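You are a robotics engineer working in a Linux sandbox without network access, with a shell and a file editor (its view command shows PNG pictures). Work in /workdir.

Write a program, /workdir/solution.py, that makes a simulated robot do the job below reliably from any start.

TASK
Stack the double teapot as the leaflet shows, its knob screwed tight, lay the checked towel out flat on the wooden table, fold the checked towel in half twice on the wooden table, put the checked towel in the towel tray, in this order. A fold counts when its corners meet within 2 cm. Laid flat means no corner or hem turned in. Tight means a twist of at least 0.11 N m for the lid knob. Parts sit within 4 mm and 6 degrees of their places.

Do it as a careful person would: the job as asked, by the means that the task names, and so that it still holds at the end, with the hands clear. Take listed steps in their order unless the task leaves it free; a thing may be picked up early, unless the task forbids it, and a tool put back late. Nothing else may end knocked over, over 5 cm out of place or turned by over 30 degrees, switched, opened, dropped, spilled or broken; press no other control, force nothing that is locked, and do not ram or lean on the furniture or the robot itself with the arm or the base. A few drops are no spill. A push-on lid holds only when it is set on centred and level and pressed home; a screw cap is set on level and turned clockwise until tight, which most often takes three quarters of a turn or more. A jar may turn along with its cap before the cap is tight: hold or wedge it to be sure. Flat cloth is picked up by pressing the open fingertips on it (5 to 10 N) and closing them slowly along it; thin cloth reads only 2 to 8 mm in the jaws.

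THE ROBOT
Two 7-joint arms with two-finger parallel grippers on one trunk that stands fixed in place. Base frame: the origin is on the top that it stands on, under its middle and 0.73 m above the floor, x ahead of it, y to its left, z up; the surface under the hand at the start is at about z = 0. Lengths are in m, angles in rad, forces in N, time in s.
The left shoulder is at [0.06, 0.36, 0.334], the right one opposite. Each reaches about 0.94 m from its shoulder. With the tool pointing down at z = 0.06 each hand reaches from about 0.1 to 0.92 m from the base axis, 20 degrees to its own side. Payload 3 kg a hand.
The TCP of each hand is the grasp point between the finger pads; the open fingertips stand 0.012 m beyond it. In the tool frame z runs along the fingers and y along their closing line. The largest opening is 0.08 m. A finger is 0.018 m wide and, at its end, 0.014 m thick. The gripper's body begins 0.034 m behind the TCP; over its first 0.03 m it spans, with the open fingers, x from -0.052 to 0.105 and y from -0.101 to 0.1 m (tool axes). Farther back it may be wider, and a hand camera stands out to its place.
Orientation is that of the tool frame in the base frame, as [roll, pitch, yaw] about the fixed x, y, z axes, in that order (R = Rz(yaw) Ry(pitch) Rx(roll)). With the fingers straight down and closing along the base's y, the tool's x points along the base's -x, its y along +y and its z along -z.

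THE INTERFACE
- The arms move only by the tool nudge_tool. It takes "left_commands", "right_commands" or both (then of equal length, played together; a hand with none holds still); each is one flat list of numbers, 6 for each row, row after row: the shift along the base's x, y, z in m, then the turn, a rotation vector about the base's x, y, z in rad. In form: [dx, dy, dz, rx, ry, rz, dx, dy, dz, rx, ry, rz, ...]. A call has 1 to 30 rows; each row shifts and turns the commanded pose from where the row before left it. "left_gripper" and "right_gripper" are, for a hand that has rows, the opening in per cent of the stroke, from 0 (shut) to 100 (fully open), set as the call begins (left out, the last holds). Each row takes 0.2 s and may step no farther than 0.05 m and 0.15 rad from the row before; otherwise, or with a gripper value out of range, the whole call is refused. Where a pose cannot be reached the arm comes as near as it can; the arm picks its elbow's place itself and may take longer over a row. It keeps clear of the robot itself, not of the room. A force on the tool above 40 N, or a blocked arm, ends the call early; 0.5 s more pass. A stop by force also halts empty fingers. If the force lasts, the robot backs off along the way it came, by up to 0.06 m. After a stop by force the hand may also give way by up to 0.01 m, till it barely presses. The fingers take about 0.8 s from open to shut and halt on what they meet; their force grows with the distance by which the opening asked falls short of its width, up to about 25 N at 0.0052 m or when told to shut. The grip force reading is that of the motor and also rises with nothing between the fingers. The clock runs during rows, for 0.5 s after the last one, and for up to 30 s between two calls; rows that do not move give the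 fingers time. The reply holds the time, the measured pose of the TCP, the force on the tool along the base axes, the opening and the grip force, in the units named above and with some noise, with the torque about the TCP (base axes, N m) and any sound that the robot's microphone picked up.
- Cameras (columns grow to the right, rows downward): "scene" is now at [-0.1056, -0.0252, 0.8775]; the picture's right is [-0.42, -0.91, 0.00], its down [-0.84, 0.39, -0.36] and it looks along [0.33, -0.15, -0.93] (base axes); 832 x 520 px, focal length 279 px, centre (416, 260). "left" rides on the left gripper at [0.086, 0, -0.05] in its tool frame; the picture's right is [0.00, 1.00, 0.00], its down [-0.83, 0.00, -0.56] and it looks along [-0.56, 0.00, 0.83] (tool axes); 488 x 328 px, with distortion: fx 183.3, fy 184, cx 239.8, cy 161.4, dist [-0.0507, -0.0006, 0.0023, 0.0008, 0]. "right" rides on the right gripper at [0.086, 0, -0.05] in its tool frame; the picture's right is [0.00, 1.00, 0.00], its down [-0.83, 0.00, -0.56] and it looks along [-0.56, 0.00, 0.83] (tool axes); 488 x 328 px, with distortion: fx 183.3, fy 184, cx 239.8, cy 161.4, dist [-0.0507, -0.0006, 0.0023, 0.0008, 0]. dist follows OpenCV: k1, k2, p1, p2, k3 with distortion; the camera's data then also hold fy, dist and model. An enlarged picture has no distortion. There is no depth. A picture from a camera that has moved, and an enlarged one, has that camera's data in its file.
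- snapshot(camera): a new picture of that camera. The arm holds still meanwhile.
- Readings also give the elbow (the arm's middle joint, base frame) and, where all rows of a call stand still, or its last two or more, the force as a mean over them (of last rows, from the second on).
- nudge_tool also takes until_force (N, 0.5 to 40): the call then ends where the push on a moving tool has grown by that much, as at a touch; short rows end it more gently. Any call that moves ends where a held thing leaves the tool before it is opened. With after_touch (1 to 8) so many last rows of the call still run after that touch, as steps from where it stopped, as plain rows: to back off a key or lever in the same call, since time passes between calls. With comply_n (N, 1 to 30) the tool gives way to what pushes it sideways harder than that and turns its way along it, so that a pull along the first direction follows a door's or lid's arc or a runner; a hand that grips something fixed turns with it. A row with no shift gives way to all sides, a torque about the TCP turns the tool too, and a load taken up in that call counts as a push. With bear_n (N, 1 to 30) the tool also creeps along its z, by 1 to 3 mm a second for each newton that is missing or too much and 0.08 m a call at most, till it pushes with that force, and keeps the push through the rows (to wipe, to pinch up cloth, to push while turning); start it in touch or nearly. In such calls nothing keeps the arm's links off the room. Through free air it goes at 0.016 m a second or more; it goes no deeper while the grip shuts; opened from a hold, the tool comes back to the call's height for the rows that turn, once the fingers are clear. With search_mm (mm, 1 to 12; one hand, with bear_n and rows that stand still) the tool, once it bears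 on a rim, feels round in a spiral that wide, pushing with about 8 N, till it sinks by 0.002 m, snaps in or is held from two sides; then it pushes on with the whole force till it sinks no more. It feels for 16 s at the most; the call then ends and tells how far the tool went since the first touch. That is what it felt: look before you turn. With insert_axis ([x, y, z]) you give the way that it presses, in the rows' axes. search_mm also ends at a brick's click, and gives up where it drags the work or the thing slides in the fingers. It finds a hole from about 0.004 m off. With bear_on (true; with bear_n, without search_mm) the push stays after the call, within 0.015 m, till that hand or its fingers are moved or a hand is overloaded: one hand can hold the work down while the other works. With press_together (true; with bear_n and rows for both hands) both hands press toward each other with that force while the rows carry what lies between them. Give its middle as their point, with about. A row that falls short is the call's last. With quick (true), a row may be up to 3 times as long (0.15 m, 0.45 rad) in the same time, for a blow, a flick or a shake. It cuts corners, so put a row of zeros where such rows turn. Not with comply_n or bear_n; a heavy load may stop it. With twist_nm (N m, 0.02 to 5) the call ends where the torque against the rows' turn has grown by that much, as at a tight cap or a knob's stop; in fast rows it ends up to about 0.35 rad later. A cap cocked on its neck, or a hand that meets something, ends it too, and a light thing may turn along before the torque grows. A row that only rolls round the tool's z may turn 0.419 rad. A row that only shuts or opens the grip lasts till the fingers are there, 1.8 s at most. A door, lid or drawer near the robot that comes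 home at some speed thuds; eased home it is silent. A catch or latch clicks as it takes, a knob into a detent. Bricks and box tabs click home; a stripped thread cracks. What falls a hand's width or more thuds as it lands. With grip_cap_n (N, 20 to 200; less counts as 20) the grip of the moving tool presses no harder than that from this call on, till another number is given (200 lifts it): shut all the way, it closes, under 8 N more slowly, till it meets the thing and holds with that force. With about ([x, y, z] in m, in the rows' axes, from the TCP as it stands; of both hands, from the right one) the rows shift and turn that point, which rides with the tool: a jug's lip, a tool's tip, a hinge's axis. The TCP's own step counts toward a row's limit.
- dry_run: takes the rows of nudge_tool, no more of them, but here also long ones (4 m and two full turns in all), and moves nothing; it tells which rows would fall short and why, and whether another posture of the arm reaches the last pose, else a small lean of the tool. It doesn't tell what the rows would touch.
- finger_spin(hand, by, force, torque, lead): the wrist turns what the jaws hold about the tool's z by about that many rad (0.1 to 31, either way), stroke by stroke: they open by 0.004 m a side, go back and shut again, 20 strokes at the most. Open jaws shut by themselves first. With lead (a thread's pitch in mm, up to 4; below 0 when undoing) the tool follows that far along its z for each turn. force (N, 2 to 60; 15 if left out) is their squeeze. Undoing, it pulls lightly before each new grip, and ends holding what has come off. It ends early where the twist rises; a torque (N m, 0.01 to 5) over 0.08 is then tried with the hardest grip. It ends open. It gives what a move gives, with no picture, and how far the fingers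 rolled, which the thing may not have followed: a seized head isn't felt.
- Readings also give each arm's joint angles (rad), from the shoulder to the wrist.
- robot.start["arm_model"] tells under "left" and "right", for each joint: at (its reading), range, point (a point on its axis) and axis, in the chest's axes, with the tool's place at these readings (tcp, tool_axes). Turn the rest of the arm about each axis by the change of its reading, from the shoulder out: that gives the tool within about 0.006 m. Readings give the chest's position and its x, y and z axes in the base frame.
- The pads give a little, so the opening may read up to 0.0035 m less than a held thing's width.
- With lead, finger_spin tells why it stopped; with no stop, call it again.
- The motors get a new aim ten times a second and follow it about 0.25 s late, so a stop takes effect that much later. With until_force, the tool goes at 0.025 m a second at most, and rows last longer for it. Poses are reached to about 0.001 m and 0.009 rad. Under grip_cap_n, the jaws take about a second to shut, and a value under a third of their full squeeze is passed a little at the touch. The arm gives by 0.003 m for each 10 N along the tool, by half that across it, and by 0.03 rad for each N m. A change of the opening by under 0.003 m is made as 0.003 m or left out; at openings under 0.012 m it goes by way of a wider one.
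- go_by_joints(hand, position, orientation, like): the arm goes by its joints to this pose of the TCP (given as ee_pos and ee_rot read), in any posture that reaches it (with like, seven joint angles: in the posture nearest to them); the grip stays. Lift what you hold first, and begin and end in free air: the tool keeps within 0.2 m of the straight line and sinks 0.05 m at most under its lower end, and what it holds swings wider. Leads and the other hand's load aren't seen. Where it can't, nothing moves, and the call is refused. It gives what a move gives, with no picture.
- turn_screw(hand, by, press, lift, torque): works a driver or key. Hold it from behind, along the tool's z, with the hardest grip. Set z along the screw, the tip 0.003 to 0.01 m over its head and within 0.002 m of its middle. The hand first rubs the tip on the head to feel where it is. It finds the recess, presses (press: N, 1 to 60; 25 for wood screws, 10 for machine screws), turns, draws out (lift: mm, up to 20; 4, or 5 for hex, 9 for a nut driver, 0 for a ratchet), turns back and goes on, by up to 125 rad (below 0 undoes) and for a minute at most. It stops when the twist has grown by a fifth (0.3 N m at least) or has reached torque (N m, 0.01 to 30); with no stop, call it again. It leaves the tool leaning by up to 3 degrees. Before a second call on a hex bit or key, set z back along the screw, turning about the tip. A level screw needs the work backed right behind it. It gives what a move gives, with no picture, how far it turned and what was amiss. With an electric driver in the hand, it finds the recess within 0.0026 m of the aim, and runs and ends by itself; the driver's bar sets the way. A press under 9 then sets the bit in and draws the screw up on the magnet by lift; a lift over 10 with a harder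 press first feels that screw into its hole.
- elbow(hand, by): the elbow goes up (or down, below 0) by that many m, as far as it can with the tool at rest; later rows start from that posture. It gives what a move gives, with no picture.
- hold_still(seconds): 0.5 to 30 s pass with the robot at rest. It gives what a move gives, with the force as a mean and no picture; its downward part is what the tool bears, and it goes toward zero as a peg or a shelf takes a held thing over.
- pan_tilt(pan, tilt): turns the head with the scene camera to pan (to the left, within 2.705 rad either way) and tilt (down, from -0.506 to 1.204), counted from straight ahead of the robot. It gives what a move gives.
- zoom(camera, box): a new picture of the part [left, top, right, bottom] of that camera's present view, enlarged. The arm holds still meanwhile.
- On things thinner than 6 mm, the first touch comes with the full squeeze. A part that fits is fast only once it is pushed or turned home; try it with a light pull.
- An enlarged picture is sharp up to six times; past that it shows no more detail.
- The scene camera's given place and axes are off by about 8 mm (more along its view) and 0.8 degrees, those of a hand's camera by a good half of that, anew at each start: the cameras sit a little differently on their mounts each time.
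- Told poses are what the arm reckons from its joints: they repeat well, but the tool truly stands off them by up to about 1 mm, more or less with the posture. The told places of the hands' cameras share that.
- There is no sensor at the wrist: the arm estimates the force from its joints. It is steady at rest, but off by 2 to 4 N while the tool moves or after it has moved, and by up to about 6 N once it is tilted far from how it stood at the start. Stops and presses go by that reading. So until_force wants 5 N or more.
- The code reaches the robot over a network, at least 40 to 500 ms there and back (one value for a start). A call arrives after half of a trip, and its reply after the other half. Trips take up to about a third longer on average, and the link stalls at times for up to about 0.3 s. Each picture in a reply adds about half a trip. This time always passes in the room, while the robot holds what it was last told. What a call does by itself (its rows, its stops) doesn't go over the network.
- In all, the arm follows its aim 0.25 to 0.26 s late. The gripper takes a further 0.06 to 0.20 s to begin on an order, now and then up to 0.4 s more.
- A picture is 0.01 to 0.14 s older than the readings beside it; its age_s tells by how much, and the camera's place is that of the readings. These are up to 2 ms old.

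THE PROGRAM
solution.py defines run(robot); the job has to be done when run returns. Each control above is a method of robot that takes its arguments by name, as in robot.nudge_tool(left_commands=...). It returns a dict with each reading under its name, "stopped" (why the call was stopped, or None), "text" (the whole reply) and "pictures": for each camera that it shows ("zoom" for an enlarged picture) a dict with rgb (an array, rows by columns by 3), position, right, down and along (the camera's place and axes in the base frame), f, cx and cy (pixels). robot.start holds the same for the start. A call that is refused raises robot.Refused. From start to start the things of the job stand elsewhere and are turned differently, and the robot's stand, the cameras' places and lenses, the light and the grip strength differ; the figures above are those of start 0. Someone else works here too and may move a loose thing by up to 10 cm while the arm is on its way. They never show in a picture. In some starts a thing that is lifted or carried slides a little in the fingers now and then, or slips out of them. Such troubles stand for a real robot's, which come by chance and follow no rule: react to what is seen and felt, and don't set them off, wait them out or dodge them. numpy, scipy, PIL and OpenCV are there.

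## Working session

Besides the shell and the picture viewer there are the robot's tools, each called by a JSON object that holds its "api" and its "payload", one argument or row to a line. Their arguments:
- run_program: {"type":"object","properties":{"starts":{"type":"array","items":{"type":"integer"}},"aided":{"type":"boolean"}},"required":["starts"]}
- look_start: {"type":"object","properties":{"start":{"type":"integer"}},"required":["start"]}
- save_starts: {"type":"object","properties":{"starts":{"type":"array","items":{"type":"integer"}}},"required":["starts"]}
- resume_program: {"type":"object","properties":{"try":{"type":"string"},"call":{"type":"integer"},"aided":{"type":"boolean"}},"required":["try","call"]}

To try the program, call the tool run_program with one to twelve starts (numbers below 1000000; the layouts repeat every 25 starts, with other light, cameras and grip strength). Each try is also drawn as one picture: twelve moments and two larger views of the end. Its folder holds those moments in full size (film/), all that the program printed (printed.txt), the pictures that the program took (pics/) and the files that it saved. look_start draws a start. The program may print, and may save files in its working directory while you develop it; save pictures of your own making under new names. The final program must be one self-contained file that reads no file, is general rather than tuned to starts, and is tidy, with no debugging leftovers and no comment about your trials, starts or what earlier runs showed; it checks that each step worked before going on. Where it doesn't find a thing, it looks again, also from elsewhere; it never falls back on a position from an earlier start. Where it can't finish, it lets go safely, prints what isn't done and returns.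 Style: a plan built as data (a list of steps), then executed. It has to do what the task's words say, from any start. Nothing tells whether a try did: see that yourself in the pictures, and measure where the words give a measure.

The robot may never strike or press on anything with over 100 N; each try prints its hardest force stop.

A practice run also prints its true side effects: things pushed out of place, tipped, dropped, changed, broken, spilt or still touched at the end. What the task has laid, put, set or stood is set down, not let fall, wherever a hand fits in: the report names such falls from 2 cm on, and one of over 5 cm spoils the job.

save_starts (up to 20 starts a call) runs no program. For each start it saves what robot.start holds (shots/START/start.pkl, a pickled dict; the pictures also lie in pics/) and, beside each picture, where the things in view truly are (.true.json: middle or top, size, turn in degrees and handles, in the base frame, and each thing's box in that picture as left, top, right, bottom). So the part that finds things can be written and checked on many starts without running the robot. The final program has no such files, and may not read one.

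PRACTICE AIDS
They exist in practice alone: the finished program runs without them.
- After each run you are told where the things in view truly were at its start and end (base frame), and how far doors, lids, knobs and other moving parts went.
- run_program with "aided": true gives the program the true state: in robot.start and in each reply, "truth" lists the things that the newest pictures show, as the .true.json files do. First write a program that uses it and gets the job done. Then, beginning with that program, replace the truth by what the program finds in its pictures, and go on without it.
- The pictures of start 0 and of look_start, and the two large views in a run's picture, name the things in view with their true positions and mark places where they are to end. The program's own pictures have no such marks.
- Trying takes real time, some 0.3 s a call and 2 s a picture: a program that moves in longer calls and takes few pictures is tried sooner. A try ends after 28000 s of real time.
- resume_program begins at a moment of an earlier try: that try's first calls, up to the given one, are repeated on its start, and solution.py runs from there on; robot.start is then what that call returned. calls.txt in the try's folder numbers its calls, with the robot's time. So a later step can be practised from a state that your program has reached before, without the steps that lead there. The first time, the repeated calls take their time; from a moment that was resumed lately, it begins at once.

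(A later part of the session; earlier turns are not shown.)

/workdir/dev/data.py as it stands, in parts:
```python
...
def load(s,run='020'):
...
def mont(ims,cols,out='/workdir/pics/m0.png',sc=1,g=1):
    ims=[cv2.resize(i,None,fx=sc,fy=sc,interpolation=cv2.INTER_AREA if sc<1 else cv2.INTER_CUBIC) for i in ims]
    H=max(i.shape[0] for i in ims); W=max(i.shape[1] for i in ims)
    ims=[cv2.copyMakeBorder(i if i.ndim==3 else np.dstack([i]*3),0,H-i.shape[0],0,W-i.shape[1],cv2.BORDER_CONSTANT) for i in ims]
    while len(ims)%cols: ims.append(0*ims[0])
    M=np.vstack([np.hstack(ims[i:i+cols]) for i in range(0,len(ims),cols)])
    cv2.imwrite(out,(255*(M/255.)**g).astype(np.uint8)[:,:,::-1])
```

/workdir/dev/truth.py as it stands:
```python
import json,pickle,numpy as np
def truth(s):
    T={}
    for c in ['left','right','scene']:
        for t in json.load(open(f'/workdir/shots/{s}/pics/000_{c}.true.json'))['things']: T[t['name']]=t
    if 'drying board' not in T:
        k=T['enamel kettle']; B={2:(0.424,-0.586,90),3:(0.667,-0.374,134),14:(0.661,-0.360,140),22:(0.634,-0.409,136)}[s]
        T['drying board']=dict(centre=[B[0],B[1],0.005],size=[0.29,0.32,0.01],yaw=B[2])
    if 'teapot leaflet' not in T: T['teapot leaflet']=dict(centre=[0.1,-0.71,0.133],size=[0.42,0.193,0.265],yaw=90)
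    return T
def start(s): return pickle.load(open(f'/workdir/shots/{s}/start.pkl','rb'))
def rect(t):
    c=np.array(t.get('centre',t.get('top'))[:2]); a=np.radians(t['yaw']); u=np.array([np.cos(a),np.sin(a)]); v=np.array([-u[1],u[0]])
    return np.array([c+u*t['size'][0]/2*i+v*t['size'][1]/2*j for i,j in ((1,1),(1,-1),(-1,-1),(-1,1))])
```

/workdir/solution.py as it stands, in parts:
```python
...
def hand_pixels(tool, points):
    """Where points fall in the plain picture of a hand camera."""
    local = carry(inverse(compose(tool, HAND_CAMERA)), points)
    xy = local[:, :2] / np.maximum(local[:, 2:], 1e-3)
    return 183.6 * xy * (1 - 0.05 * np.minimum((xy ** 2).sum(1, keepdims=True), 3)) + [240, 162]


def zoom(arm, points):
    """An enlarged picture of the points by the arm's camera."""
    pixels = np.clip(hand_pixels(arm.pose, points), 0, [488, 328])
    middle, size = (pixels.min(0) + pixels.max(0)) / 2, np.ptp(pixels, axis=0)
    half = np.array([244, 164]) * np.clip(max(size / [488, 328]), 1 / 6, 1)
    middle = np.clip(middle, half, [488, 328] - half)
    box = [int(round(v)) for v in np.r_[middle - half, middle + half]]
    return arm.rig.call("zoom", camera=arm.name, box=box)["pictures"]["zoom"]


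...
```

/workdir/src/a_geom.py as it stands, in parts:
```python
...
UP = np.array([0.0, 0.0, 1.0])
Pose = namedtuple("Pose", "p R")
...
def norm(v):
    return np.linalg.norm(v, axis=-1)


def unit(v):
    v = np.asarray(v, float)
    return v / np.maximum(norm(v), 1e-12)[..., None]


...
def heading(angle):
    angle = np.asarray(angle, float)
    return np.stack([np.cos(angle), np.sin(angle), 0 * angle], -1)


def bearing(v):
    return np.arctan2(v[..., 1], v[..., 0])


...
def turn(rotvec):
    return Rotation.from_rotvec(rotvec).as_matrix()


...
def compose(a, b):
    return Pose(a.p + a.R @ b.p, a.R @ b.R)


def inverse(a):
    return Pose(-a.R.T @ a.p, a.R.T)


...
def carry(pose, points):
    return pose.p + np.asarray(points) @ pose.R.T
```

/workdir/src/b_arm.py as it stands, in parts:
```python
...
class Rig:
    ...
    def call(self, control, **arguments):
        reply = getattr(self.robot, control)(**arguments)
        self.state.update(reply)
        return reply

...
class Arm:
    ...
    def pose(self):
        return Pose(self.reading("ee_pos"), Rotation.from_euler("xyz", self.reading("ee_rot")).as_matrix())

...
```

```bash
cd /workdir && cat dev/x_stack.py dev/x_screw.py && cat dev/base.py && cat tab.txt | head -60
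```

```text
def run(robot):
    rig=Rig(robot); R,L=rig.right,rig.left; T={}
    def note():
        for t in rig.state.get('truth') or []: T[t['name']]=t
    note(); c=lambda n: np.array(T[n]['centre']); K=c('enamel kettle')
    L.go(Pose(np.array([0.42,-0.03,0.24]),tool_rot(rad(115),unit(heading(rad(-65))*1.26-UP))))
    def look():
        zoom(L,at_height(K,0.21)+np.array([[0.04,0.04,0.04],[-0.04,-0.04,-0.04]])); note()
    Rr=tool_rot(rad(135)); P=lambda p,z: Pose(at_height(p,z),Rr)
    for n, dz, zs,op in (('enamel teapot',0.001,0.20,0.08),('tea strainer',0.002,0.245,0.08),('teapot lid',-0.002,0.24,0.04),('knob collar',0.005,0.245,0.044),('lid knob',-0.002,0.25,0.044)):
        p=c(n); z=T[n]['foot_top_z'][1]+dz
        R.go(P(R.pose.p,0.28),P(0.7*p+0.3*K,0.28),P(p,0.2),P(p,z+0.02),gap=op); R.go(P(p,z),speed=0.05); R.set_gap(0); print(n,R.gap,R.reading('finger_force'))
        R.go(P(p,0.2),P(0.7*p+0.3*K,0.28),P(K,0.28),P(K,zs)); look()
        d=(c('teapot lid') if n in('knob collar','lid knob') else K)-c(n); d[2]=0
        if n!='enamel teapot' and np.abs(d).max()>0.0005: R.nudge(d)
        R.nudge(-0.075*UP,count=25,until_force=6); look(); print(R.pose.p,T[n]['centre'],T[n]['foot_top_z'],T[n]['tilt'])
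        if n=='lid knob': break
        R.set_gap(op)
def mkrig(robot):
    if 'arm_model' not in robot.start:
        robot.start['arm_model']={'left':{'point':[[0.06,0.36,0]]},'right':{'point':[[0.06,-0.36,0]]}}; robot.start['chest position']=[0,0,0.334]
    rig=Rig(robot); rig.call('hold_still',seconds=0.5); return rig
def run(robot):
    rig=mkrig(robot); R,L=rig.right,rig.left; T={}; K=R.pose.p
    def look(tag):
        zoom(L,at_height(K,0.22)+np.array([[0.03,0.03,0.03],[-0.03,-0.03,-0.03]]))
        for t in rig.state.get('truth') or []: T[t['name']]=t
        print(tag,f"z{R.pose.p[2]:.4f} F{R.reading('wrist_force')[2]} gap{R.gap}",' '.join(f"{m.split()[-1][0]} {T[m]['yaw']:.0f}" for m in ('lid knob','knob collar','teapot lid','tea strainer','enamel teapot','enamel kettle') if m in T),f"rel {(T['lid knob']['yaw']-T['teapot lid']['yaw'])%360:.0f}",T['lid knob']['centre'],[x for x in rig.state['text'].split('\n') if 'heard' in x])
    q7=lambda:R.reading('joint angles')[6]
    def back(to=-3.3):
        R.set_gap(0.036); d=q7()-to; R.nudge(0*UP,count=int(abs(d)/0.4)+1,spin=d); R.set_gap(0)
    look('start'); D=0.0045
    for k in range(4):
        back(); R.nudge(-D*UP,count=2); s=R.nudge(-0.0006*UP,count=14,spin=-5.2); look(f'stroke {s} {q7():.2f}')
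        R.nudge((D+0.0006)*UP,count=2)
    for N,z in ((16,0.235),(26,0.230)):
        R.set_gap(0.036); R.go(Pose(at_height(K,z),R.pose.R)); back(-3)
        R.nudge(-N*0.00046*UP,count=3,rest=1); look('press')
        for j in range(3): R.nudge(0*UP,count=3,spin=-0.4); look('turned')
        R.nudge(N*0.00046*UP,count=3); look('free')
    for tn in (0.12,0.12,0.16,0.16,0.2,0.2):
        R.set_gap(0.036); R.go(Pose(at_height(K,0.233),R.pose.R)); R.set_gap(0); R.nudge(-0.008*UP,count=3,rest=1); q=q7()
        s=R.nudge(0*UP,count=4,spin=-0.4,twist_nm=tn); look(f'{tn} {s} {q7()-q:.2f}')
        if not s: R.nudge(0.008*UP,count=3)
import numpy as np, cv2, pickle
from scipy.spatial.transform import Rotation as Rot
np.set_printoptions(precision=4, suppress=True, linewidth=160)

def down(yaw):
    """tool straight down, tool x (camera side) pointing along yaw"""
    c, s = np.cos(yaw), np.sin(yaw)
    return np.array([[c, s, 0], [s, -c, 0], [0, 0, -1.0]])

class Bot:
    def __init__(s, robot):
        s.r = robot; s.last = robot.start; s.truth = {}
        s.note(robot.start)
    def note(s, rep):
        if 'left_ee_pos' in rep: s.last = rep
        for t in rep.get('truth', []) or []:
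            s.truth[t['name']] = t
        return rep
    def pos(s, h): return np.array(s.last[h + '_ee_pos'])
    def rot(s, h): return Rot.from_euler('xyz', s.last[h + '_ee_rot']).as_matrix()
    def rows(s, h, p, R, step=0.045, turn=0.14):
        d = np.array(p) - s.pos(h)
        w = Rot.from_matrix(R @ s.rot(h).T).as_rotvec() if R is not None else np.zeros(3)
        n = int(max(1, np.ceil(np.linalg.norm(d) / step), np.ceil(np.linalg.norm(w) / turn)))
        return [list(d / n) + list(w / n)] * n
    def play(s, h, rows, grip=None, **kw):
        for i in range(0, len(rows), 30):
            a = {h + '_commands': [float(x) for r in rows[i:i + 30] for x in r]}
            if grip is not None: a[h + '_gripper'] = grip
            rep = s.note(s.r.nudge_tool(**a, **kw))
            if rep['stopped']: print('STOP', rep['stopped']); break
        return rep
    def move(s, h, p, R=None, grip=None, step=0.045, turn=0.14, **kw):
        return s.play(h, s.rows(h, p, R, step, turn), grip, **kw)
    def snap(s, cam): return s.note(s.r.snapshot(camera=cam))
    def zoom(s, cam, box): return s.note(s.r.zoom(camera=cam, box=[int(b) for b in box]))

def project(P, X):
    d = np.atleast_2d(X) - np.array(P['position'])
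    z = d @ np.array(P['along']); x = d @ np.array(P['right']) / z; y = d @ np.array(P['down']) / z
    if 'dist' in P:
        k1, k2, p1, p2, _ = P['dist']; r2 = x*x + y*y; g = 1 + k1*r2 + k2*r2*r2
        x, y = x*g + 2*p1*x*y + p2*(r2 + 2*x*x), y*g + p1*(r2 + 2*y*y) + 2*p2*x*y
    return np.stack([P['f']*x + P['cx'], P.get('fy', P['f'])*y + P['cy']], 1)
CAM_P = np.array([0.086, 0, -0.05]); CAM_R = np.array([[0, 1, 0], [-0.8275, 0, -0.5615], [-0.5615, 0, 0.8275]])
def handcam(b, h):
    R = b.rot(h); A = CAM_R @ R.T
    return dict(position=b.pos(h) + R @ CAM_P, right=A[0], down=A[1], along=A[2], f=183.3, fy=184, cx=239.8, cy=161.4, dist=[-0.0507, -0.0006, 0.0023, 0.0008, 0])
def zoom_at(b, h, X, rad):
    P = handcam(b, h) if h != 'scene' else b.r.start['pictures']['scene']
    u, v = project(P, X)[0]; d = (np.array(X) - P['position']) @ P['along']
    r = max(P['f'] * rad / d, 27); W, H = (488, 328) if h != 'scene' else (832, 520)
    box = [max(0, u - r*1.488), max(0, v - r), min(W, u + r*1.488), min(H, v + r)]
    return b.zoom(h, box)
def tilted(yaw, t):
    R = down(yaw); return R @ Rot.from_rotvec([0, -t, 0]).as_matrix()
def st(b,h,tag):
    l=b.last; print(tag, l['t'], l[h+'_ee_pos'], l[h+'_ee_rot'], 'F',l[h+'_wrist_force'], 'T',l[h+'_torque'], 'gap',l[h+'_finger_gap'], l[h+'_finger_force'], l['stopped'], [x for x in l['text'].split('\n') if not x.startswith(('left_','right_','left j','right j','chest','head','t:'))])
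def still(b,h,n=2,grip=None,**kw): return b.play(h,[[0]*6]*n,grip,**kw)
def exact(b,h,p,R=None,**kw):
    b.move(h,p,R,**kw); b.move(h,p,R)
def move2(b, tl, tr, step=0.03, turn=0.14, gl=None, gr=None, **kw):
    """tl,tr = (p,R)"""
    n = max(len(b.rows('left',*tl,step,turn)), len(b.rows('right',*tr,step,turn)))
    rows={}
    for h,(p,R) in (('left',tl),('right',tr)):
        d=np.array(p)-b.pos(h); w=Rot.from_matrix(R@b.rot(h).T).as_rotvec() if R is not None else np.zeros(3)
        rows[h]=[list(d/n)+list(w/n)]*n
    return play2(b,rows['left'],rows['right'],gl,gr,**kw)
def play2(b,L,R,gl=None,gr=None,**kw):
    for i in range(0,len(L),30):
        a=dict(left_commands=[float(x) for r in L[i:i+30] for x in r],right_commands=[float(x) for r in R[i:i+30] for x in r])
        if gl is not None: a['left_gripper']=gl
        if gr is not None: a['right_gripper']=gr
        rep=b.note(b.r.nudge_tool(**a,**kw))
        if rep['stopped']: print('STOP',rep['stopped']); break
    return rep
def path2(b,PL,PR,**kw):
    L=np.diff(np.vstack([b.pos('left'),PL]),axis=0); R=np.diff(np.vstack([b.pos('right'),PR]),axis=0)
    return play2(b,[list(x)+[0,0,0] for x in L],[list(x)+[0,0,0] for x in R],**kw)
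def unit(v): v=np.array(v,float); return v/np.linalg.norm(v)
def towel(b,tag,rad=0.2,at=None):
    t=b.truth['checked towel']; zoom_at(b,'scene',t['centre'] if at is None else at,rad); t=b.truth['checked towel']; print(tag,{k:v for k,v in t.items() if k not in('name','box')})
    return np.array(t['own_corners'])

_L={0: [0.5923, 0.0338, 0.3231], 1: [0.6083, -0.0785, 0.3212], 2: [0.4851, -0.0084, 0.3271], 3: [0.6003, -0.0188, 0.306], 4: [0.6047, 0.0371, 0.3303], 5: [0.4834, -0.0389, 0.3798], 6: [0.6394, 0.0254, 0.3905], 7: [0.5347, 0.0123, 0.3251], 8: [0.5367, -0.0232, 0.3087], 9: [0.5669, 0.0525, 0.3565], 10: [0.557, -0.0549, 0.3454], 11: [0.5328, 0.0478, 0.3874], 12: [0.5755, 0.0202, 0.2984], 13: [0.6123, 0.01, 0.343], 14: [0.4835, -0.0402, 0.3624], 15: [0.6558, 0.0258, 0.3743], 16: [0.6169, -0.0519, 0.2944], 17: [0.5571, -0.0508, 0.3551], 18: [0.5583, -0.0457, 0.3456], 19: [0.5971, -0.0014, 0.3179], 20: [0.5279, -0.0221, 0.2838], 21: [0.4845, 0.0264, 0.3851], 22: [0.5513, -0.0948, 0.3177], 23: [0.4846, 0.0174, 0.3115], 24: [0.5566, -0.0557, 0.3205]}
def which(robot): return min(_L,key=lambda s:np.linalg.norm(np.array(_L[s])-robot.start['left_ee_pos']))
up=np.array([0,0,1.])
def rotz(v,a): return Rot.from_rotvec([0,0,a]).apply(v)
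def brief(b,h):
    l=b.last; return f"{h[0]} z{l[h+'_ee_pos'][2]:.4f} F{l[h+'_wrist_force'][2]:.1f} gap{l[h+'_finger_gap']:.4f} g{l[h+'_finger_force']:.0f}"
def tw(b,tag,at,rad=0.22):
    zoom_at(b,'scene',at,rad); t=b.truth['checked towel']; print(tag,t['own_corners'],t['lies_open'],t['top_z']); return np.array(t['own_corners'])
def pinch(b,h,op):
    b.play(h,[[0,0,-0.003,0,0,0]]*8,until_force=5); m=brief(b,h)
    b.play(h,[[0,0,-0.0015,0,0,0]]+[[0]*6]*2); m+=' | '+brief(b,h)
    for k in range(3):
        r=still(b,h,1,0); m+=' | '+brief(b,h)
        if not r['stopped']: break
    print(m)
_play=Bot.play
def quiet(s,h,rows,grip=None,**kw):
    for i in range(0,len(rows),30):
        a={h+'_commands':[float(x) for r in rows[i:i+30] for x in r]}
        if grip is not None: a[h+'_gripper']=grip
        rep=s.note(s.r.nudge_tool(**a,**kw))
        if rep['stopped']:
            if 'as was asked' not in rep['stopped']: print('STOP',rep['stopped'][:70])
            break
    return rep
Bot.play=quiet
--- 0 [0.5923, 0.0338, 0.3231] [0.333, -0.4055, 0.3163] [-0.435, 1.197] [-0.106 -0.025  0.877] 278.8 183.3
   checked towel [0.356, -0.076, 0.01] [[0.54, -0.034, 0.001], [0.321, 0.109, 0.019], [0.355, -0.083, 0.014], [0.387, -0.279, 0.002]] 0.59 0.033
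   drying board [0.622, -0.339, 0.005] [0.29, 0.32, 0.01] 135.0 0
   enamel kettle [0.559, -0.315, 0.06] [0.238, 0.142, 0.1] 45.0 0
   enamel teapot [0.643, -0.446, 0.05] [0.178, 0.106, 0.079] 45.0 0
   knob collar [0.612, -0.112, 0.004] [0.029, 0.028, 0.008] 166.0 0
   lid knob [0.751, -0.333, 0.02] [0.025, 0.025, 0.02] -158.0 0
   tea strainer [0.757, -0.478, 0.028] [0.059, 0.059, 0.055] 127.0 0
   teapot leaflet [0.471, -0.629, 0.133] [0.42, 0.193, 0.265] 139.0 0
   teapot lid [0.852, -0.378, 0.02] [0.059, 0.059, 0.039] 0.0 0
   towel tray [0.182, 0.142, 0.004] [0.199, 0.264] 123.0 
   wooden table [0.265, -0.251, 0.0] [1.38, 0.79] 135.0 
--- 1 [0.6083, -0.0785, 0.3212] [0.4306, -0.5163, 0.294] [-0.522, 1.211] [-0.109 -0.029  0.877] 311.2 183.3
   checked towel [0.381, -0.181, 0.01] [[0.566, -0.15, 0.001], [0.346, 0.016, 0.001], [0.379, -0.189, 0.013], [0.4, -0.386, 0.002]] 0.6 0.034
   drying board [0.658, -0.375, 0.005] [0.29, 0.32, 0.01] 135.0 0
   enamel kettle [0.594, -0.351, 0.06] [0.238, 0.142, 0.1] 45.0 0
   enamel teapot [0.713, -0.506, 0.05] [0.178, 0.106, 0.079] -25.0 0
   knob collar [0.882, -0.442, 0.004] [0.029, 0.028, 0.008] 75.0 0
   lid knob [0.779, -0.221, 0.01] [0.025, 0.025, 0.02] 25.0 0
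   tea strainer [0.798, -0.398, 0.038] [0.059, 0.059, 0.055] -105.0 0
   teapot leaflet [0.485, -0.632, 0.133] [0.42, 0.193, 0.265] 126.0 0
   teapot lid [0.673, -0.174, 0.03] [0.059, 0.059, 0.039] -22.0 0
   towel tray [0.246, 0.097, 0.004] [0.199, 0.264] 139.0 
   wooden table [0.301, -0.286, 0.0] [1.38, 0.79] 135.0 
--- 2 [0.4851, -0.0084, 0.3271] [0.1924, -0.7585, 0.3748] [-0.089, 1.143] [-0.096 -0.006  0.881] 387.1 183.3
   checked towel [0.437, -0.214, 0.01] [[0.56, -0.356, 0.001], [0.588, -0.083, 0.001], [0.429, -0.217, 0.013], [0.272, -0.336, 0.002]] 0.59 0.033
   enamel kettle [0.396, -0.524, 0.06] [0.238, 0.142, 0.1] 0.0 0
   enamel teapot [0.364, -0.676, 0.05] [0.178, 0.106, 0.079] 0.0 0
   knob collar [0.569, -0.51, 0.014] [0.029, 0.028, 0.008] -161.0 0
   lid knob [0.58, -0.424, 0.01] [0.025, 0.025, 0.02] 43.0 0
   tea strainer [0.519, -0.755, 0.032] [0.059, 0.059, 0.055] 6.0 14
   teapot leaflet [0.09, -0.705, 0.133] [0.42, 0.193, 0.265] 93.0 0
   teapot lid [0.598, -0.668, 0.026] [0.059, 0.059, 0.039] 81.0 19
   towel tray [0.352, 0.113, 0.015] [0.205, 0.27, 0.03] 65.0 0
   wooden table [0.21, -0.265, 0.0] [1.38, 0.79] 90.0 
--- 3 [0.6003, -0.0188, 0.306] [0.3925, -0.4148, 0.3711] [-0.426, 1.197] [-0.105 -0.025  0.877] 289.7 183.3
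   checked towel [0.377, -0.12, 0.01] [[0.563, -0.093, 0.001], [0.346, 0.078, 0.001], [0.375, -0.127, 0.012], [0.392, -0.325, 0.002]] 0.6 0.034
   enamel kettle [0.605, -0.349, 0.06] [0.238, 0.142, 0.1] 44.0 0
   enamel teapot [0.751, -0.553, 0.04] [0.178, 0.106, 0.079] -140.0 1
   knob collar [0.852, -0.325, 0.011] [0.029, 0.028, 0.008] -171.0 32
   lid knob [0.54, -0.245, 0.01] [0.025, 0.025, 0.02] -37.0 0
   tea strainer [0.862, -0.429, 0.028] [0.059, 0.059, 0.055] 155.0 0
   teapot leaflet [0.462, -0.656, 0.133] [0.42, 0.193, 0.265] 127.0 0
   teapot lid [0.804, -0.262, 0.026] [0.059, 0.059, 0.039] -2.0 18
   towel tray [0.204, 0.082, 0.004] [0.199, 0.264] 136.0 
   wooden table [0.301, -0.286, 0.0] [1.38, 0.79] 135.0 
--- 4 [0.6047, 0.0371, 0.3303] [0.4701, -0.4806, 0.2965] [-0.665, 1.215] [-0.114 -0.036  0.876] 303.8 183.3
   checked towel [0.381, -0.027, 0.01] [[0.568, -0.008, 0.001], [0.358, 0.173, 0.001], [0.378, -0.034, 0.013], [0.386, -0.232, 0.002]] 0.6 0.033
   drying board [0.641, -0.342, 0.005] [0.29, 0.32, 0.01] 136.0 0
   enamel kettle [0.577, -0.32, 0.06] [0.238, 0.142, 0.1] 46.0 0
   enamel teapot [0.664, -0.449, 0.05] [0.178, 0.106, 0.079] 46.0 0
   knob collar [0.445, -0.237, 0.004] [0.029, 0.028, 0.008] 134.0 0
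   lid knob [0.782, -0.232, 0.01] [0.025, 0.025, 0.02] -175.0 0
   tea strainer [0.853, -0.41, 0.026] [0.059, 0.059, 0.055] 29.0 79
   teapot leaflet [0.469, -0.655, 0.133] [0.42, 0.193, 0.265] 119.0 0
   teapot lid [0.734, -0.272, 0.03] [0.059, 0.059, 0.039] 136.0 0
   towel tray [0.193, 0.149, 0.004] [0.199, 0.264] 146.0 
   wooden table [0.265, -0.251, 0.0] [1.38, 0.79] 135.0 
--- 5 [0.4834, -0.0389, 0.3798] [0.4224, -0.4452, 0.3705] [-0.267, 1.189] [-0.101 -0.016  0.878] 278.8 183.3
   checked towel [0.387, -0.03, 0.01] [[0.573, -0.005, 0.001], [0.36, 0.169, 0.001], [0.385, -0.038, 0.012], [0.399, -0.235, 0.002]] 0.6 0.035
```

```bash
cd /workdir && python -c "
import sys; sys.path.insert(0,'dev')
from data import *
D=load(25)
print({k:v for k,v in D['wide'].items() if k!='rgb'})
print(D['T'])
mont([D['wide']['rgb'],D['all']['rgb']]+[t['rgb'] for t in D['tiles']]+[D['towel']['rgb'],D['tray']['rgb'],D['leaflet']['rgb']],3,g=0.7)
"; ls runs
```

```text
{'position': [0.4748, -0.2653, 0.5372], 'right': [-0.419, 0.9074, 0.0333], 'down': [0.8398, 0.3733, 0.3941], 'along': [0.3452, 0.1931, -0.9185], 'f': 138.2, 'cx': 238.0, 'cy': 166.0, 'age_s': 0.039}
{'kettle': {'name': 'enamel kettle', 'centre': [0.559, -0.315, 0.06], 'size': [0.238, 0.142, 0.1], 'yaw': 45.0, 'tilt': 0, 'foot_top_z': [0.01, 0.11], 'box': [377, 137, 440, 180]}, 'teapot': {'name': 'enamel teapot', 'centre': [0.643, -0.446, 0.05], 'size': [0.178, 0.106, 0.079], 'yaw': 45.0, 'tilt': 0, 'foot_top_z': [0.01, 0.089], 'box': [408, 118, 442, 148]}, 'strainer': {'name': 'tea strainer', 'centre': [0.757, -0.478, 0.028], 'size': [0.059, 0.059, 0.055], 'yaw': 127.0, 'tilt': 0, 'foot_top_z': [0.0, 0.055], 'box': [417, 103, 432, 123]}, 'lid': {'name': 'teapot lid', 'centre': [0.852, -0.378, 0.02], 'size': [0.059, 0.059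, 0.039], 'yaw': 0.0, 'tilt': 0, 'foot_top_z': [0.0, 0.039], 'box': [386, 104, 400, 116]}, 'knob': {'name': 'lid knob', 'centre': [0.751, -0.333, 0.02], 'size': [0.025, 0.025, 0.02], 'yaw': -158.0, 'tilt': 0, 'foot_top_z': [0.01, 0.03], 'box': [389, 125, 396, 132]}, 'collar': {'name': 'knob collar', 'centre': [0.612, -0.112, 0.004], 'size': [0.029, 0.028, 0.008], 'yaw': 166.0, 'tilt': 0, 'foot_top_z': [0.0, 0.008], 'box': [349, 172, 357, 180]}, 'board': {'name': 'drying board', 'centre': [0.622, -0.339, 0.005], 'size': [0.29, 0.32, 0.01], 'yaw': 135.0, 'tilt': 0, 'foot_top_z': [0.0, 0.01], 'box': [355, 117, 455, 195]}, 'tray': {'name': 'towel tray', 'top': [0.182, 0.142, 0.004], 'size': [0.199, 0.264], 'yaw': 123.0}, 'table': {'name': 'wooden table', 'top': [0.265, -0.251, 0.0], 'size': [1.38, 0.79], 'yaw': 135.0}, 'towel': {'name': 'checked towel', 'centre': [0.356, -0.076, 0.01], 'corners': [[0.54, -0.034, 0.001], [0.327, 0.11, 0.005], [0.247, -0.182, 0.005], [0.387, -0.279, 0.002]], 'top_z': 0.033, 'own_corners': [[0.54, -0.034, 0.001], [0.321, 0.109, 0.019], [0.355, -0.083, 0.014], [0.387, -0.279, 0.002]], 'lies_open': 0.59, 'box': [320, 198, 419, 272]}, 'leaflet': {'name': 'teapot leaflet', 'centre': [0.471, -0.629, 0.133], 'size': [0.42, 0.193, 0.265], 'yaw': 139.0, 'tilt': 0, 'foot_top_z': [0.0, 0.265], 'box': [455, 131, 523, 208]}}
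002_start1
004_start0
005_start0
006_start0
007_start9
008_start9
009_start9
010_start9
011_start9
012_start5
012_start7
012_start8
012_start9
013_start4
013_start5
013_start8
013_start9
014_start0
015_start0
016_start0
017_start0
018_start0
019_start0
020_start25
020_start26
020_start27
020_start28
020_start29
020_start30
020_start31
020_start32
020_start33
020_start34
020_start35
020_start36
021_start0
022_start0
023_start0
024_start25
025_start25
026_start25
```

View /workdir/pics/m0.png

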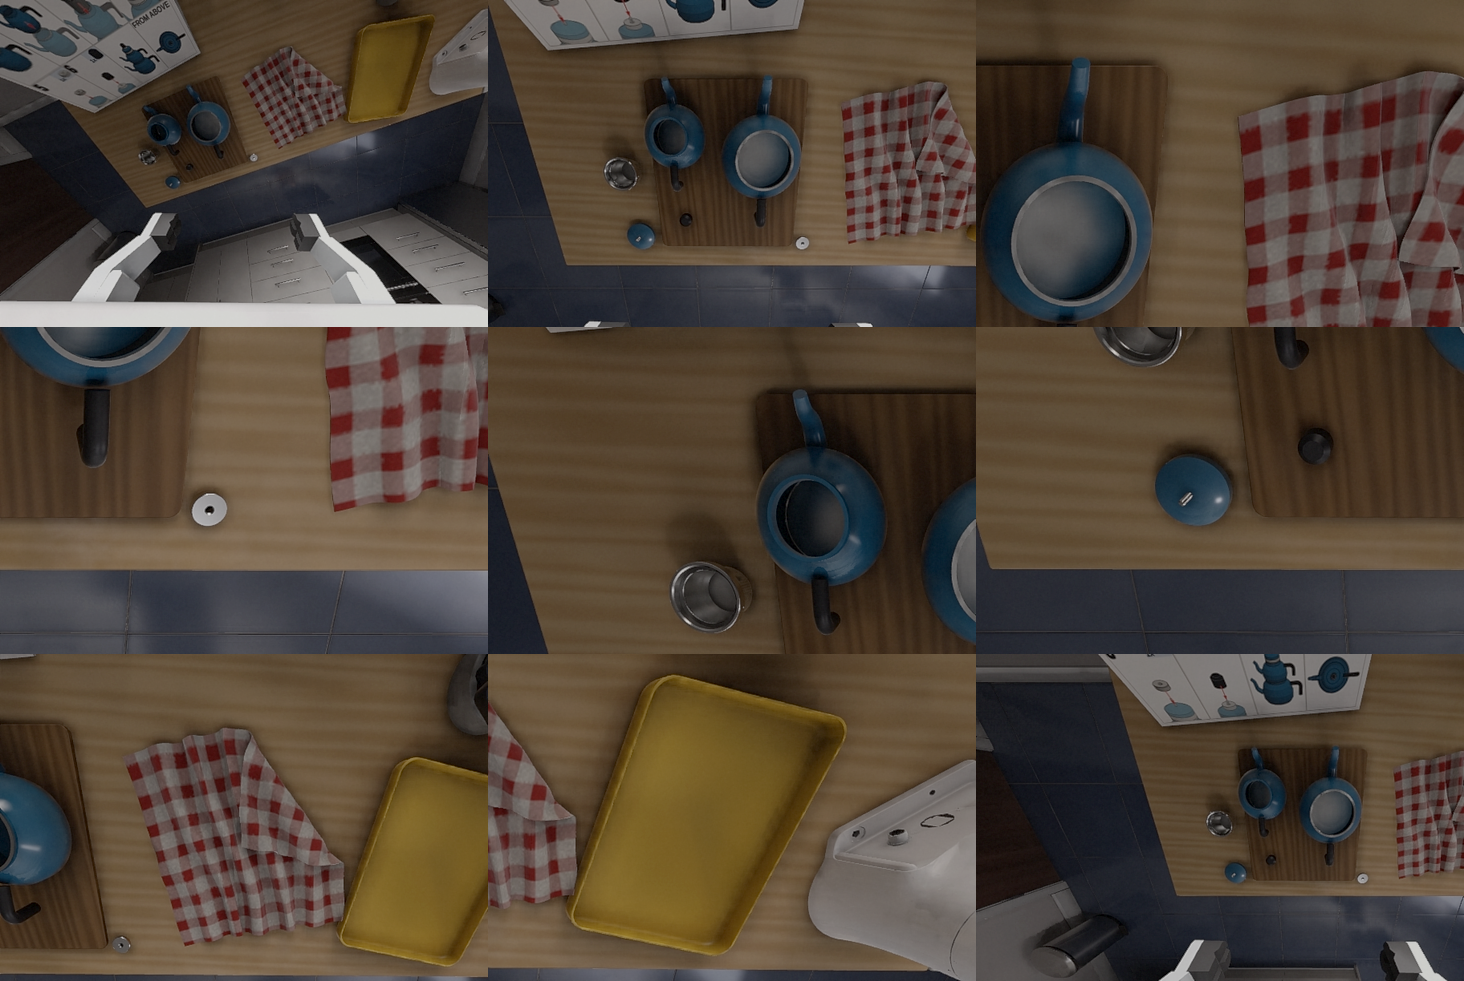

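```bash
cd /workdir && cat > src/c_view.py <<'EOF'
# ---------------------------------------------------------------- cameras

HAND_CAMERA = Pose(np.array([0.086, 0.0, -0.05]), np.array([[0, -0.8275, -0.5615], [1, 0, 0], [0, -0.5615, 0.8275]]))
DIRECTIONS = 8


def hand_pixels(tool, points):
    """Where points fall in the plain picture of a hand camera."""
    local = carry(inverse(compose(tool, HAND_CAMERA)), points)
    xy = local[:, :2] / np.maximum(local[:, 2:], 1e-3)
    return 183.6 * xy * (1 - 0.05 * np.minimum((xy ** 2).sum(1, keepdims=True), 3)) + [240, 162]


def zoom(arm, points):
    """An enlarged picture of the points by the arm's camera."""
    pixels = np.clip(hand_pixels(arm.pose, points), 0, [488, 328])
    middle, size = (pixels.min(0) + pixels.max(0)) / 2, np.ptp(pixels, axis=0)
    half = np.array([244, 164]) * np.clip(max(size / [488, 328]), 1 / 6, 1)
    middle = np.clip(middle, half, [488, 328] - half)
    box = [int(round(v)) for v in np.r_[middle - half, middle + half]]
    return arm.rig.call("zoom", camera=arm.name, box=box)["pictures"]["zoom"]


def sample(image, pixels, outside=0.0):
    """Interpolated values of an image at an array of pixel positions."""
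    flat = pixels.reshape(-1, 2)
    padded = np.zeros((-(-len(flat) // 512) * 512, 2), np.float32)
    padded[:len(flat)] = np.clip(flat, -9, 9999)
    values = cv2.remap(image, padded.reshape(-1, 512, 2), None, cv2.INTER_LINEAR, borderValue=(outside,) * 4)
    return values.reshape((-1,) + image.shape[2:])[:len(flat)].reshape(pixels.shape[:-1] + image.shape[2:])


def disc(radius):
    return cv2.getStructuringElement(cv2.MORPH_ELLIPSE, (2 * int(radius) + 1,) * 2)


class View:
    """An enlarged picture with its camera, corrected by the measured error of the camera's mount."""

    def __init__(self, picture, mount):
        self.told = Pose(np.array(picture["position"]), Rotation.from_matrix(
            np.column_stack([picture[key] for key in ("right", "down", "along")])).as_matrix())
        self.f, self.centre = picture["f"], np.array([picture["cx"], picture["cy"]]) - 0.5
        self.rgb = cv2.GaussianBlur(np.asarray(picture["rgb"], np.float32), (0, 0), 0.9)
        self.clear = np.zeros(self.rgb.shape[:2], np.uint8)
        self.clear[3:-3, 3:-3] = 1
        level = cv2.GaussianBlur(self.rgb.mean(2), (0, 0), 3)[..., None] + 0.2 * np.median(self.rgb) + 3
        self.slopes = [cv2.Sobel(self.rgb, -1, *order, scale=0.125) / level for order in ((1, 0), (0, 1))]
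        self.spreads = {}
        self.remount(mount)

    def remount(self, mount):
        self.camera = compose(self.told, Pose(mount[:3], turn(mount[3:])))
        return self

    def project(self, points):
        local = (points - self.camera.p) @ self.camera.R
        return self.f * local[..., :2] / np.maximum(local[..., 2:], 1e-3) + self.centre

    def scale(self, point):
        """Pixels to the metre at a point."""
        return self.f / max((point - self.camera.p) @ self.camera.R[:, 2], 1e-3)

    def on_plane(self, pixels, z):
        rays = np.concatenate([(pixels - self.centre) / self.f, np.ones(pixels.shape[:-1] + (1,))], -1) @ self.camera.R.T
        return self.camera.p + rays * (z - self.camera.p[2]) / np.minimum(rays[..., 2:], -1e-3)

    def sees(self, points):
        return sample(self.clear, self.project(points)) > 0

    def hide(self, points, margin=2):
        """Leaves out the part of the picture that a convex body covers."""
        hull = cv2.convexHull(np.clip(self.project(points), -9999, 9999).round().astype(np.int32))
        cv2.fillConvexPoly(self.clear, hull, 0)
        cv2.polylines(self.clear, [hull], True, 0, 2 * margin)

    def edge(self, dx, dy, normals):
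        """From 0 to 1: how clearly slopes make an edge across the normals."""
        across = ((dx * normals[..., :1] + dy * normals[..., 1:]) ** 2).mean(-1)
        total = (dx ** 2 + dy ** 2).mean(-1) + 1e-9
        return (across / total) ** 4 * across / (across + 0.035 ** 2), np.sqrt(across)

    def spread(self, reach):
        """For each direction, the clearest edge within reach of each pixel."""
        if reach not in self.spreads:
            normals = heading(np.arange(DIRECTIONS) * np.pi / DIRECTIONS)[:, :2].astype(np.float32)
            self.spreads[reach] = np.array([cv2.dilate(self.edge(*self.slopes, n)[0], disc(reach)) for n in normals])
        return self.spreads[reach]

    def match(self, pixels, normals, reach):
        """For points of a contour: the edge that each belongs to, and how clear that is."""
        steps = np.linspace(-reach - 1, reach + 1, 2 * int(reach + 1) * 2 + 1)
        probes = pixels[:, None] + steps[:, None] * normals[:, None]
        clarity, height = self.edge(*(sample(s, probes) for s in self.slopes), normals[:, None])
        before, here, after = height[:, :-2], height[:, 1:-1], height[:, 2:]
        merit = clarity[:, 1:-1] * np.sqrt(here) * ((here >= before) & (here > after)) / (1 + 2 * (steps[1:-1] / reach) ** 2)
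        best = np.arange(len(pixels)), merit.argmax(1)
        fine = 0.5 * (before - after)[best] / np.minimum((before + after - 2 * here)[best], -1e-9)
        offset = steps[1:-1][best[1]] + np.clip(fine, -0.5, 0.5) * (steps[1] - steps[0])
        return pixels + offset[:, None] * normals, clarity[:, 1:-1][best] * (merit[best] > 0)


EOF
cat > dev/lib.py <<'EOF'
import glob,sys
sys.path[:0]=['/workdir/dev']
for _f in sorted(glob.glob('/workdir/src/[a-y]_*.py')): exec(compile(open(_f).read(),_f,'exec'),globals())
from data import load,mont,pic
np.set_printoptions(precision=4,suppress=True,linewidth=170)
EOF
python -c "
import sys; sys.path.insert(0,'dev')
from data import *
ims=[]
for s in (25,29):
  D=load(s); ims+=[D['cal'][0]['rgb'],D['cal'][3]['rgb']]+[D[k][0]['rgb'] for k in ('teapot','strainer','lid','knob','collar')]+[D['strainer'][1]['rgb']]
mont(ims,4,g=0.6,sc=0.8)
"
```

```text
(no output)
```

View /workdir/pics/m0.png

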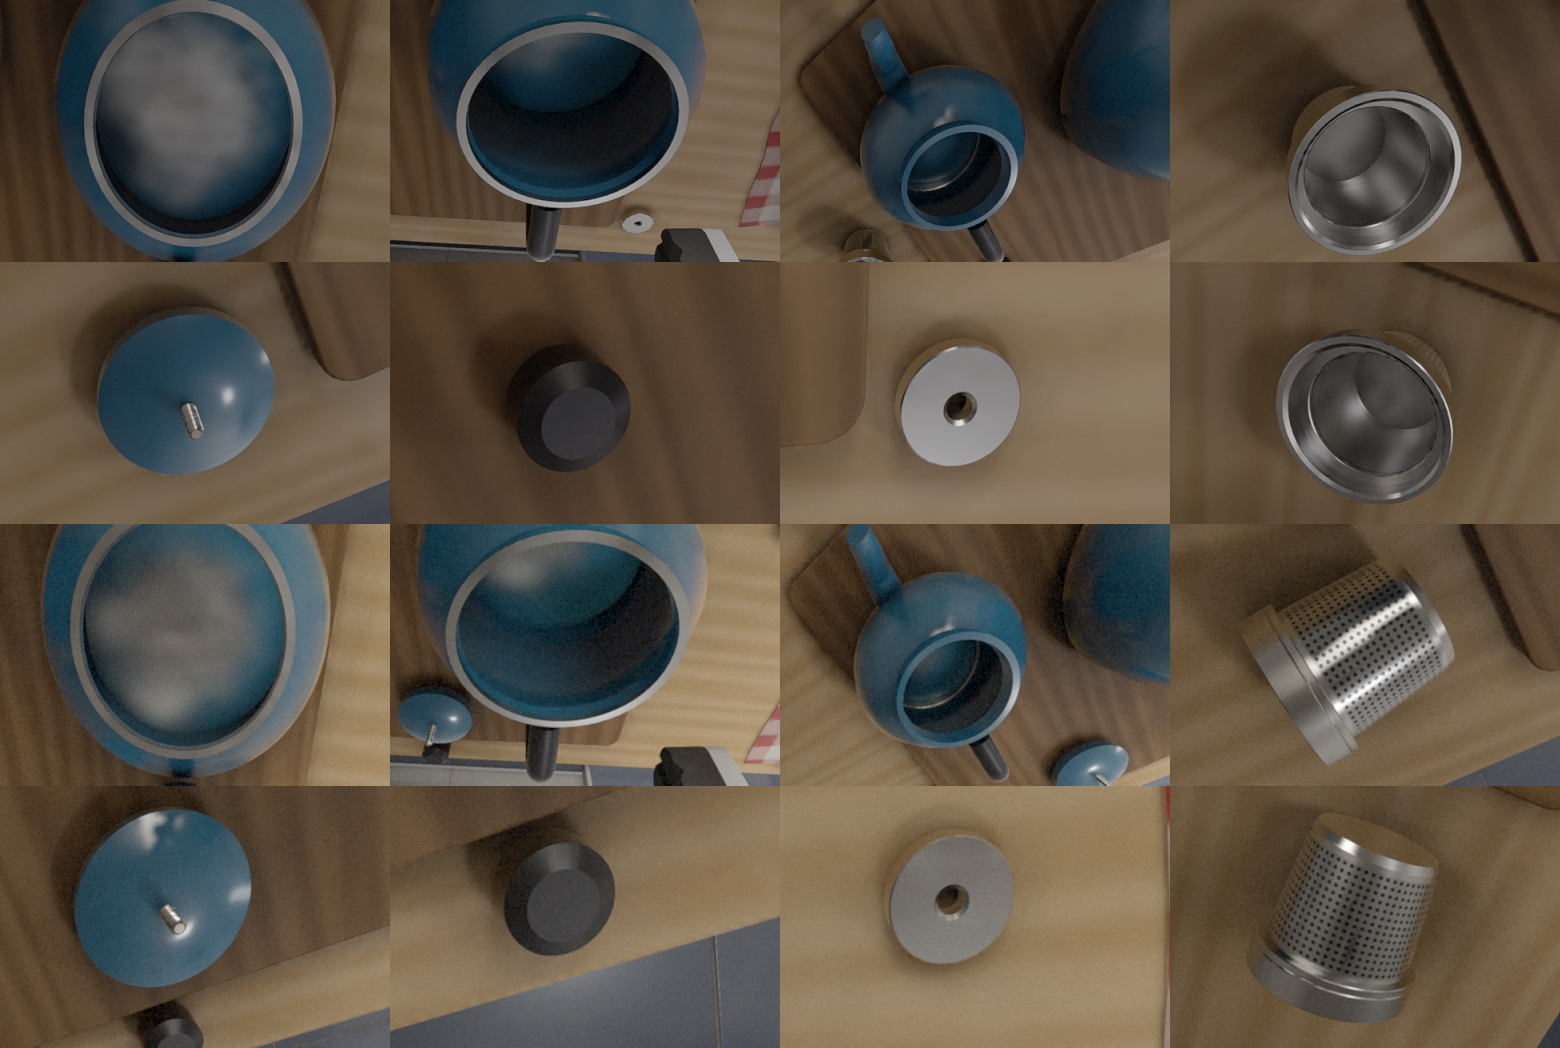

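```bash
cd /workdir && cat > src/d_shapes.py <<'EOF'
# ---------------------------------------------------------------- round things

AROUND = heading(np.arange(64) * np.pi / 32)


def circles(profile, every=1):
    """Points on the circles given as (radius, height) in mm."""
    return np.vstack([(r * AROUND[::every] + h * UP) / 1000 for r, h in profile])


def outline(points, view, count):
    """Evenly spread points of a convex body's outline, and their outward normals in the picture."""
    pixels = view.project(points)
    ring = cv2.convexHull(pixels.astype(np.float32), returnPoints=False).ravel()
    ring = np.r_[ring, ring[0]]
    sides = np.diff(pixels[ring], axis=0)
    run = np.r_[0, np.cumsum(norm(sides))]
    marks = (np.arange(count) + 0.5) * run[-1] / count
    side = np.clip(np.searchsorted(run, marks) - 1, 0, len(sides) - 1)
    return np.column_stack([np.interp(marks, run, c) for c in points[ring].T]), unit(sides[side, ::-1] * [1, -1])


def contour(pieces, pose, view, density=1.0):
    """The edges that a thing shows: points in its own frame, and normals in the picture."""
    found = [(np.zeros((0, 3)), np.zeros((0, 2)))]
    eye = carry(inverse(pose), view.camera.p)
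    for count, profile in pieces:
        if len(profile) > 1 or eye[2] > profile[0][1] / 1000 + 0.15 * norm(eye[:2]):
            found.append(outline(carry(pose, circles(profile)), view, max(int(count * density), 6)))
    points, normals = (np.vstack(column) for column in zip(*found))
    return carry(inverse(pose), points), normals


def matches(pieces, pose, view, reach):
    """Contour points in view, their normals, and the edges found within reach (m) of them."""
    points, normals = contour(pieces, pose, view)
    seen = view.sees(carry(pose, points))
    points, normals = points[seen], normals[seen]
    if not len(points):
        return points, normals, normals, np.zeros(0)
    pixels = view.project(carry(pose, points))
    return (points, normals) + view.match(pixels, normals, max(1.5, reach * view.scale(pose.p)))


def misfit(pose, view, found):
    points, normals, edges, clarity = found
    return ((view.project(carry(pose, points)) - edges) * normals).sum(1) * np.sqrt(clarity)


def softened(errors, size=0.6):
    return np.sign(errors) * size * np.sqrt(np.log1p((errors / size) ** 2))
EOF
cat > dev/t_cal.py <<'EOF'
from lib import *
import pickle
RIM=[(60,[(42.5,100)]),(60,[(47,100)])]
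def shift_search(pieces,pose,view,span,step):
    pts,n=contour(pieces,pose,view); px=view.project(carry(pose,pts)); sc=view.scale(pose.p+0.1*UP)
    S=view.spread(max(1,int(step*sc*0.7))); b=np.round(bearing(n)/np.pi*8).astype(int)%8
    g=np.arange(-span,span+1e-9,step); best=(-1,None)
    for dz in (-0.006,-0.003,0,0.003,0.006):
        off=np.array([a*view.camera.R[:,0]+c*view.camera.R[:,1]+dz*view.camera.R[:,2] for a in g for c in g])
        P=view.project(carry(pose,pts)[None]+off[:,None]).round().astype(int)
        v=S[b,np.clip(P[...,1],0,327),np.clip(P[...,0],0,487)].mean(1)
        if v.max()>best[0]: best=(v.max(),off[v.argmax()])
    return best
out={}
for s in range(25,37):
    D=load(s); K=np.array(D['T']['kettle']['centre']); K[2]=0.01; V=[View(p,np.zeros(6)) for p in D['cal']]
    F=[]
    for v in V:
        sc,off=shift_search(RIM,Pose(K,np.eye(3)),v,0.012,0.001)
        F.append(matches(RIM,Pose(K+off,np.eye(3)),v,0.0012))
    rr=np.array([42.5,47,100])
    for it in range(4):
        def res(x):
            o=[]
            for v,(p,n,e,c) in zip(V,F):
                v.remount(x[:6]); outer=norm(p[:,:2])>0.0448
                q=p.copy(); q[:,:2]*=(1+np.where(outer,x[9]/rr[1],x[8]/rr[0])*1000)[:,None]; q[outer,2]+=x[10]
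                o.append(misfit(Pose(K+[x[6],x[7],0],np.eye(3)),v,(q,n,e,c)))
            o=np.concatenate(o); return np.r_[softened(o,2 if it==0 else 0.6),x[:3]/0.004,x[3:6]/0.008]
        r=least_squares(res,np.zeros(11) if it==0 else np.r_[x[:8],0,0,0],x_scale=0.001); x=r.x; res(x); rr=rr+x[8:]*1000
        P=[(60,[(rr[0],100)]),(60,[(rr[1],rr[2])])]
        F=[matches(P,Pose(K+[x[6],x[7],0],np.eye(3)),v,0.0007) for v in V]
    e=[misfit(Pose(K+[x[6],x[7],0],np.eye(3)),v,f) for v,f in zip(V,F)]
    sd=np.sqrt(np.diag(np.linalg.inv(r.jac.T@r.jac)))*0.3
    print(s,(x[:8]*1000).round(1),rr.round(2),np.array([np.median(abs(k)) for k in e]).round(2),round(np.mean([f[3].mean() for f in F]),2))
    out[s]=x[:6]
print((sd*1000).round(2))
pickle.dump(out,open('dev/mounts.pkl','wb'))
EOF
time python dev/t_cal.py
```

```text
Traceback (most recent call last):
  File "/workdir/dev/t_cal.py", line 19, in <module>
    sc,off=shift_search(RIM,Pose(K,np.eye(3)),v,0.012,0.001)
           ~~~~~~~~~~~~^^^^^^^^^^^^^^^^^^^^^^^^^^^^^^^^^^^^^
  File "/workdir/dev/t_cal.py", line 11, in shift_search
    v=S[b,np.clip(P[...,1],0,327),np.clip(P[...,0],0,487)].mean(1)
      ~^^^^^^^^^^^^^^^^^^^^^^^^^^^^^^^^^^^^^^^^^^^^^^^^^^^
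IndexError: index 327 is out of bounds for axis 1 with size 327

real	0m1.552s
user	0m1.355s
sys	0m0.144s
```

```bash
cd /workdir && sed -i 's/np.clip(P\[...,1\],0,327),np.clip(P\[...,0\],0,487)/np.clip(P[...,1],0,S.shape[1]-1),np.clip(P[...,0],0,S.shape[2]-1)/' dev/t_cal.py && time python dev/t_cal.py
```

```text
25 [ 2.2 -2.1  1.9  2.9 -4.9 -2.6 -0.5 -1.5] [ 41.85  45.51 100.14] [0.12 0.12 0.35 0.27 0.28 0.36] 0.92
26 [ 1.  -3.8  6.8 -0.  -1.  -3.4 -0.5 -0.7] [ 41.79  45.49 100.13] [0.16 0.19 0.25 0.21 0.26 0.41] 0.85
27 [-1.2 -5.1  1.2 -6.3 -9.6  3.  -2.5  1.1] [ 41.56  45.33 100.15] [0.31 0.62 0.4  0.32 0.23 0.65] 0.86
28 [ 1.2  5.6 -5.9  2.1 -1.5 -7.7 -1.4 -2.1] [ 41.79  45.49 100.03] [0.14 0.2  0.25 0.37 0.18 0.34] 0.88
29 [ 4.8  0.2  8.8 -0.6 -3.5  7.7 -1.2 -1.9] [ 41.74  45.45 100.14] [0.3  0.31 0.5  0.18 0.35 0.26] 0.85
30 [ 1.3  5.  -3.9 -1.2 -4.2  1.2 -1.7 -0.8] [ 41.84  45.47 100.05] [0.12 0.18 0.13 0.12 0.15 0.19] 0.88
31 [ 2.8 -0.4  2.5  0.5  0.9 -4.6 -1.6 -2.1] [ 41.74  45.41 100.12] [0.2  0.49 0.29 0.15 0.2  0.18] 0.86
32 [ 2.   0.5  3.1  3.9 -4.8  3.4 -2.1 -1.5] [ 41.79  45.4  100.05] [0.14 0.18 0.16 0.11 0.17 0.17] 0.88
33 [-0.2  0.6  5.5 -1.3  2.8 -1.3 -1.2 -1.1] [ 41.84  45.49 100.1 ] [0.42 0.36 0.32 0.29 0.22 0.28] 0.85
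34 [ -5.1   0.7   9.3  -2.3  -6.  -10.8  -0.9  -0.9] [ 41.79  45.43 100.  ] [0.33 0.22 0.19 0.16 0.2  0.71] 0.88
35 [  5.   -1.9  -0.1  -0.1 -11.    3.   -2.7   0.3] [ 41.76  45.45 100.11] [0.15 0.72 0.48 0.21 0.24 0.31] 0.86
36 [-2.9  0.3  0.3  6.7  2.6 -4.3 -1.7 -3.2] [ 41.73  45.36 100.09] [0.13 0.26 0.33 0.15 0.3  0.63] 0.87
[0.05 0.03 0.04 0.16 0.29 0.17 0.01 0.01 0.01 0.01 0.03]
real	0m21.960s
user	0m20.408s
sys	0m0.400s
```

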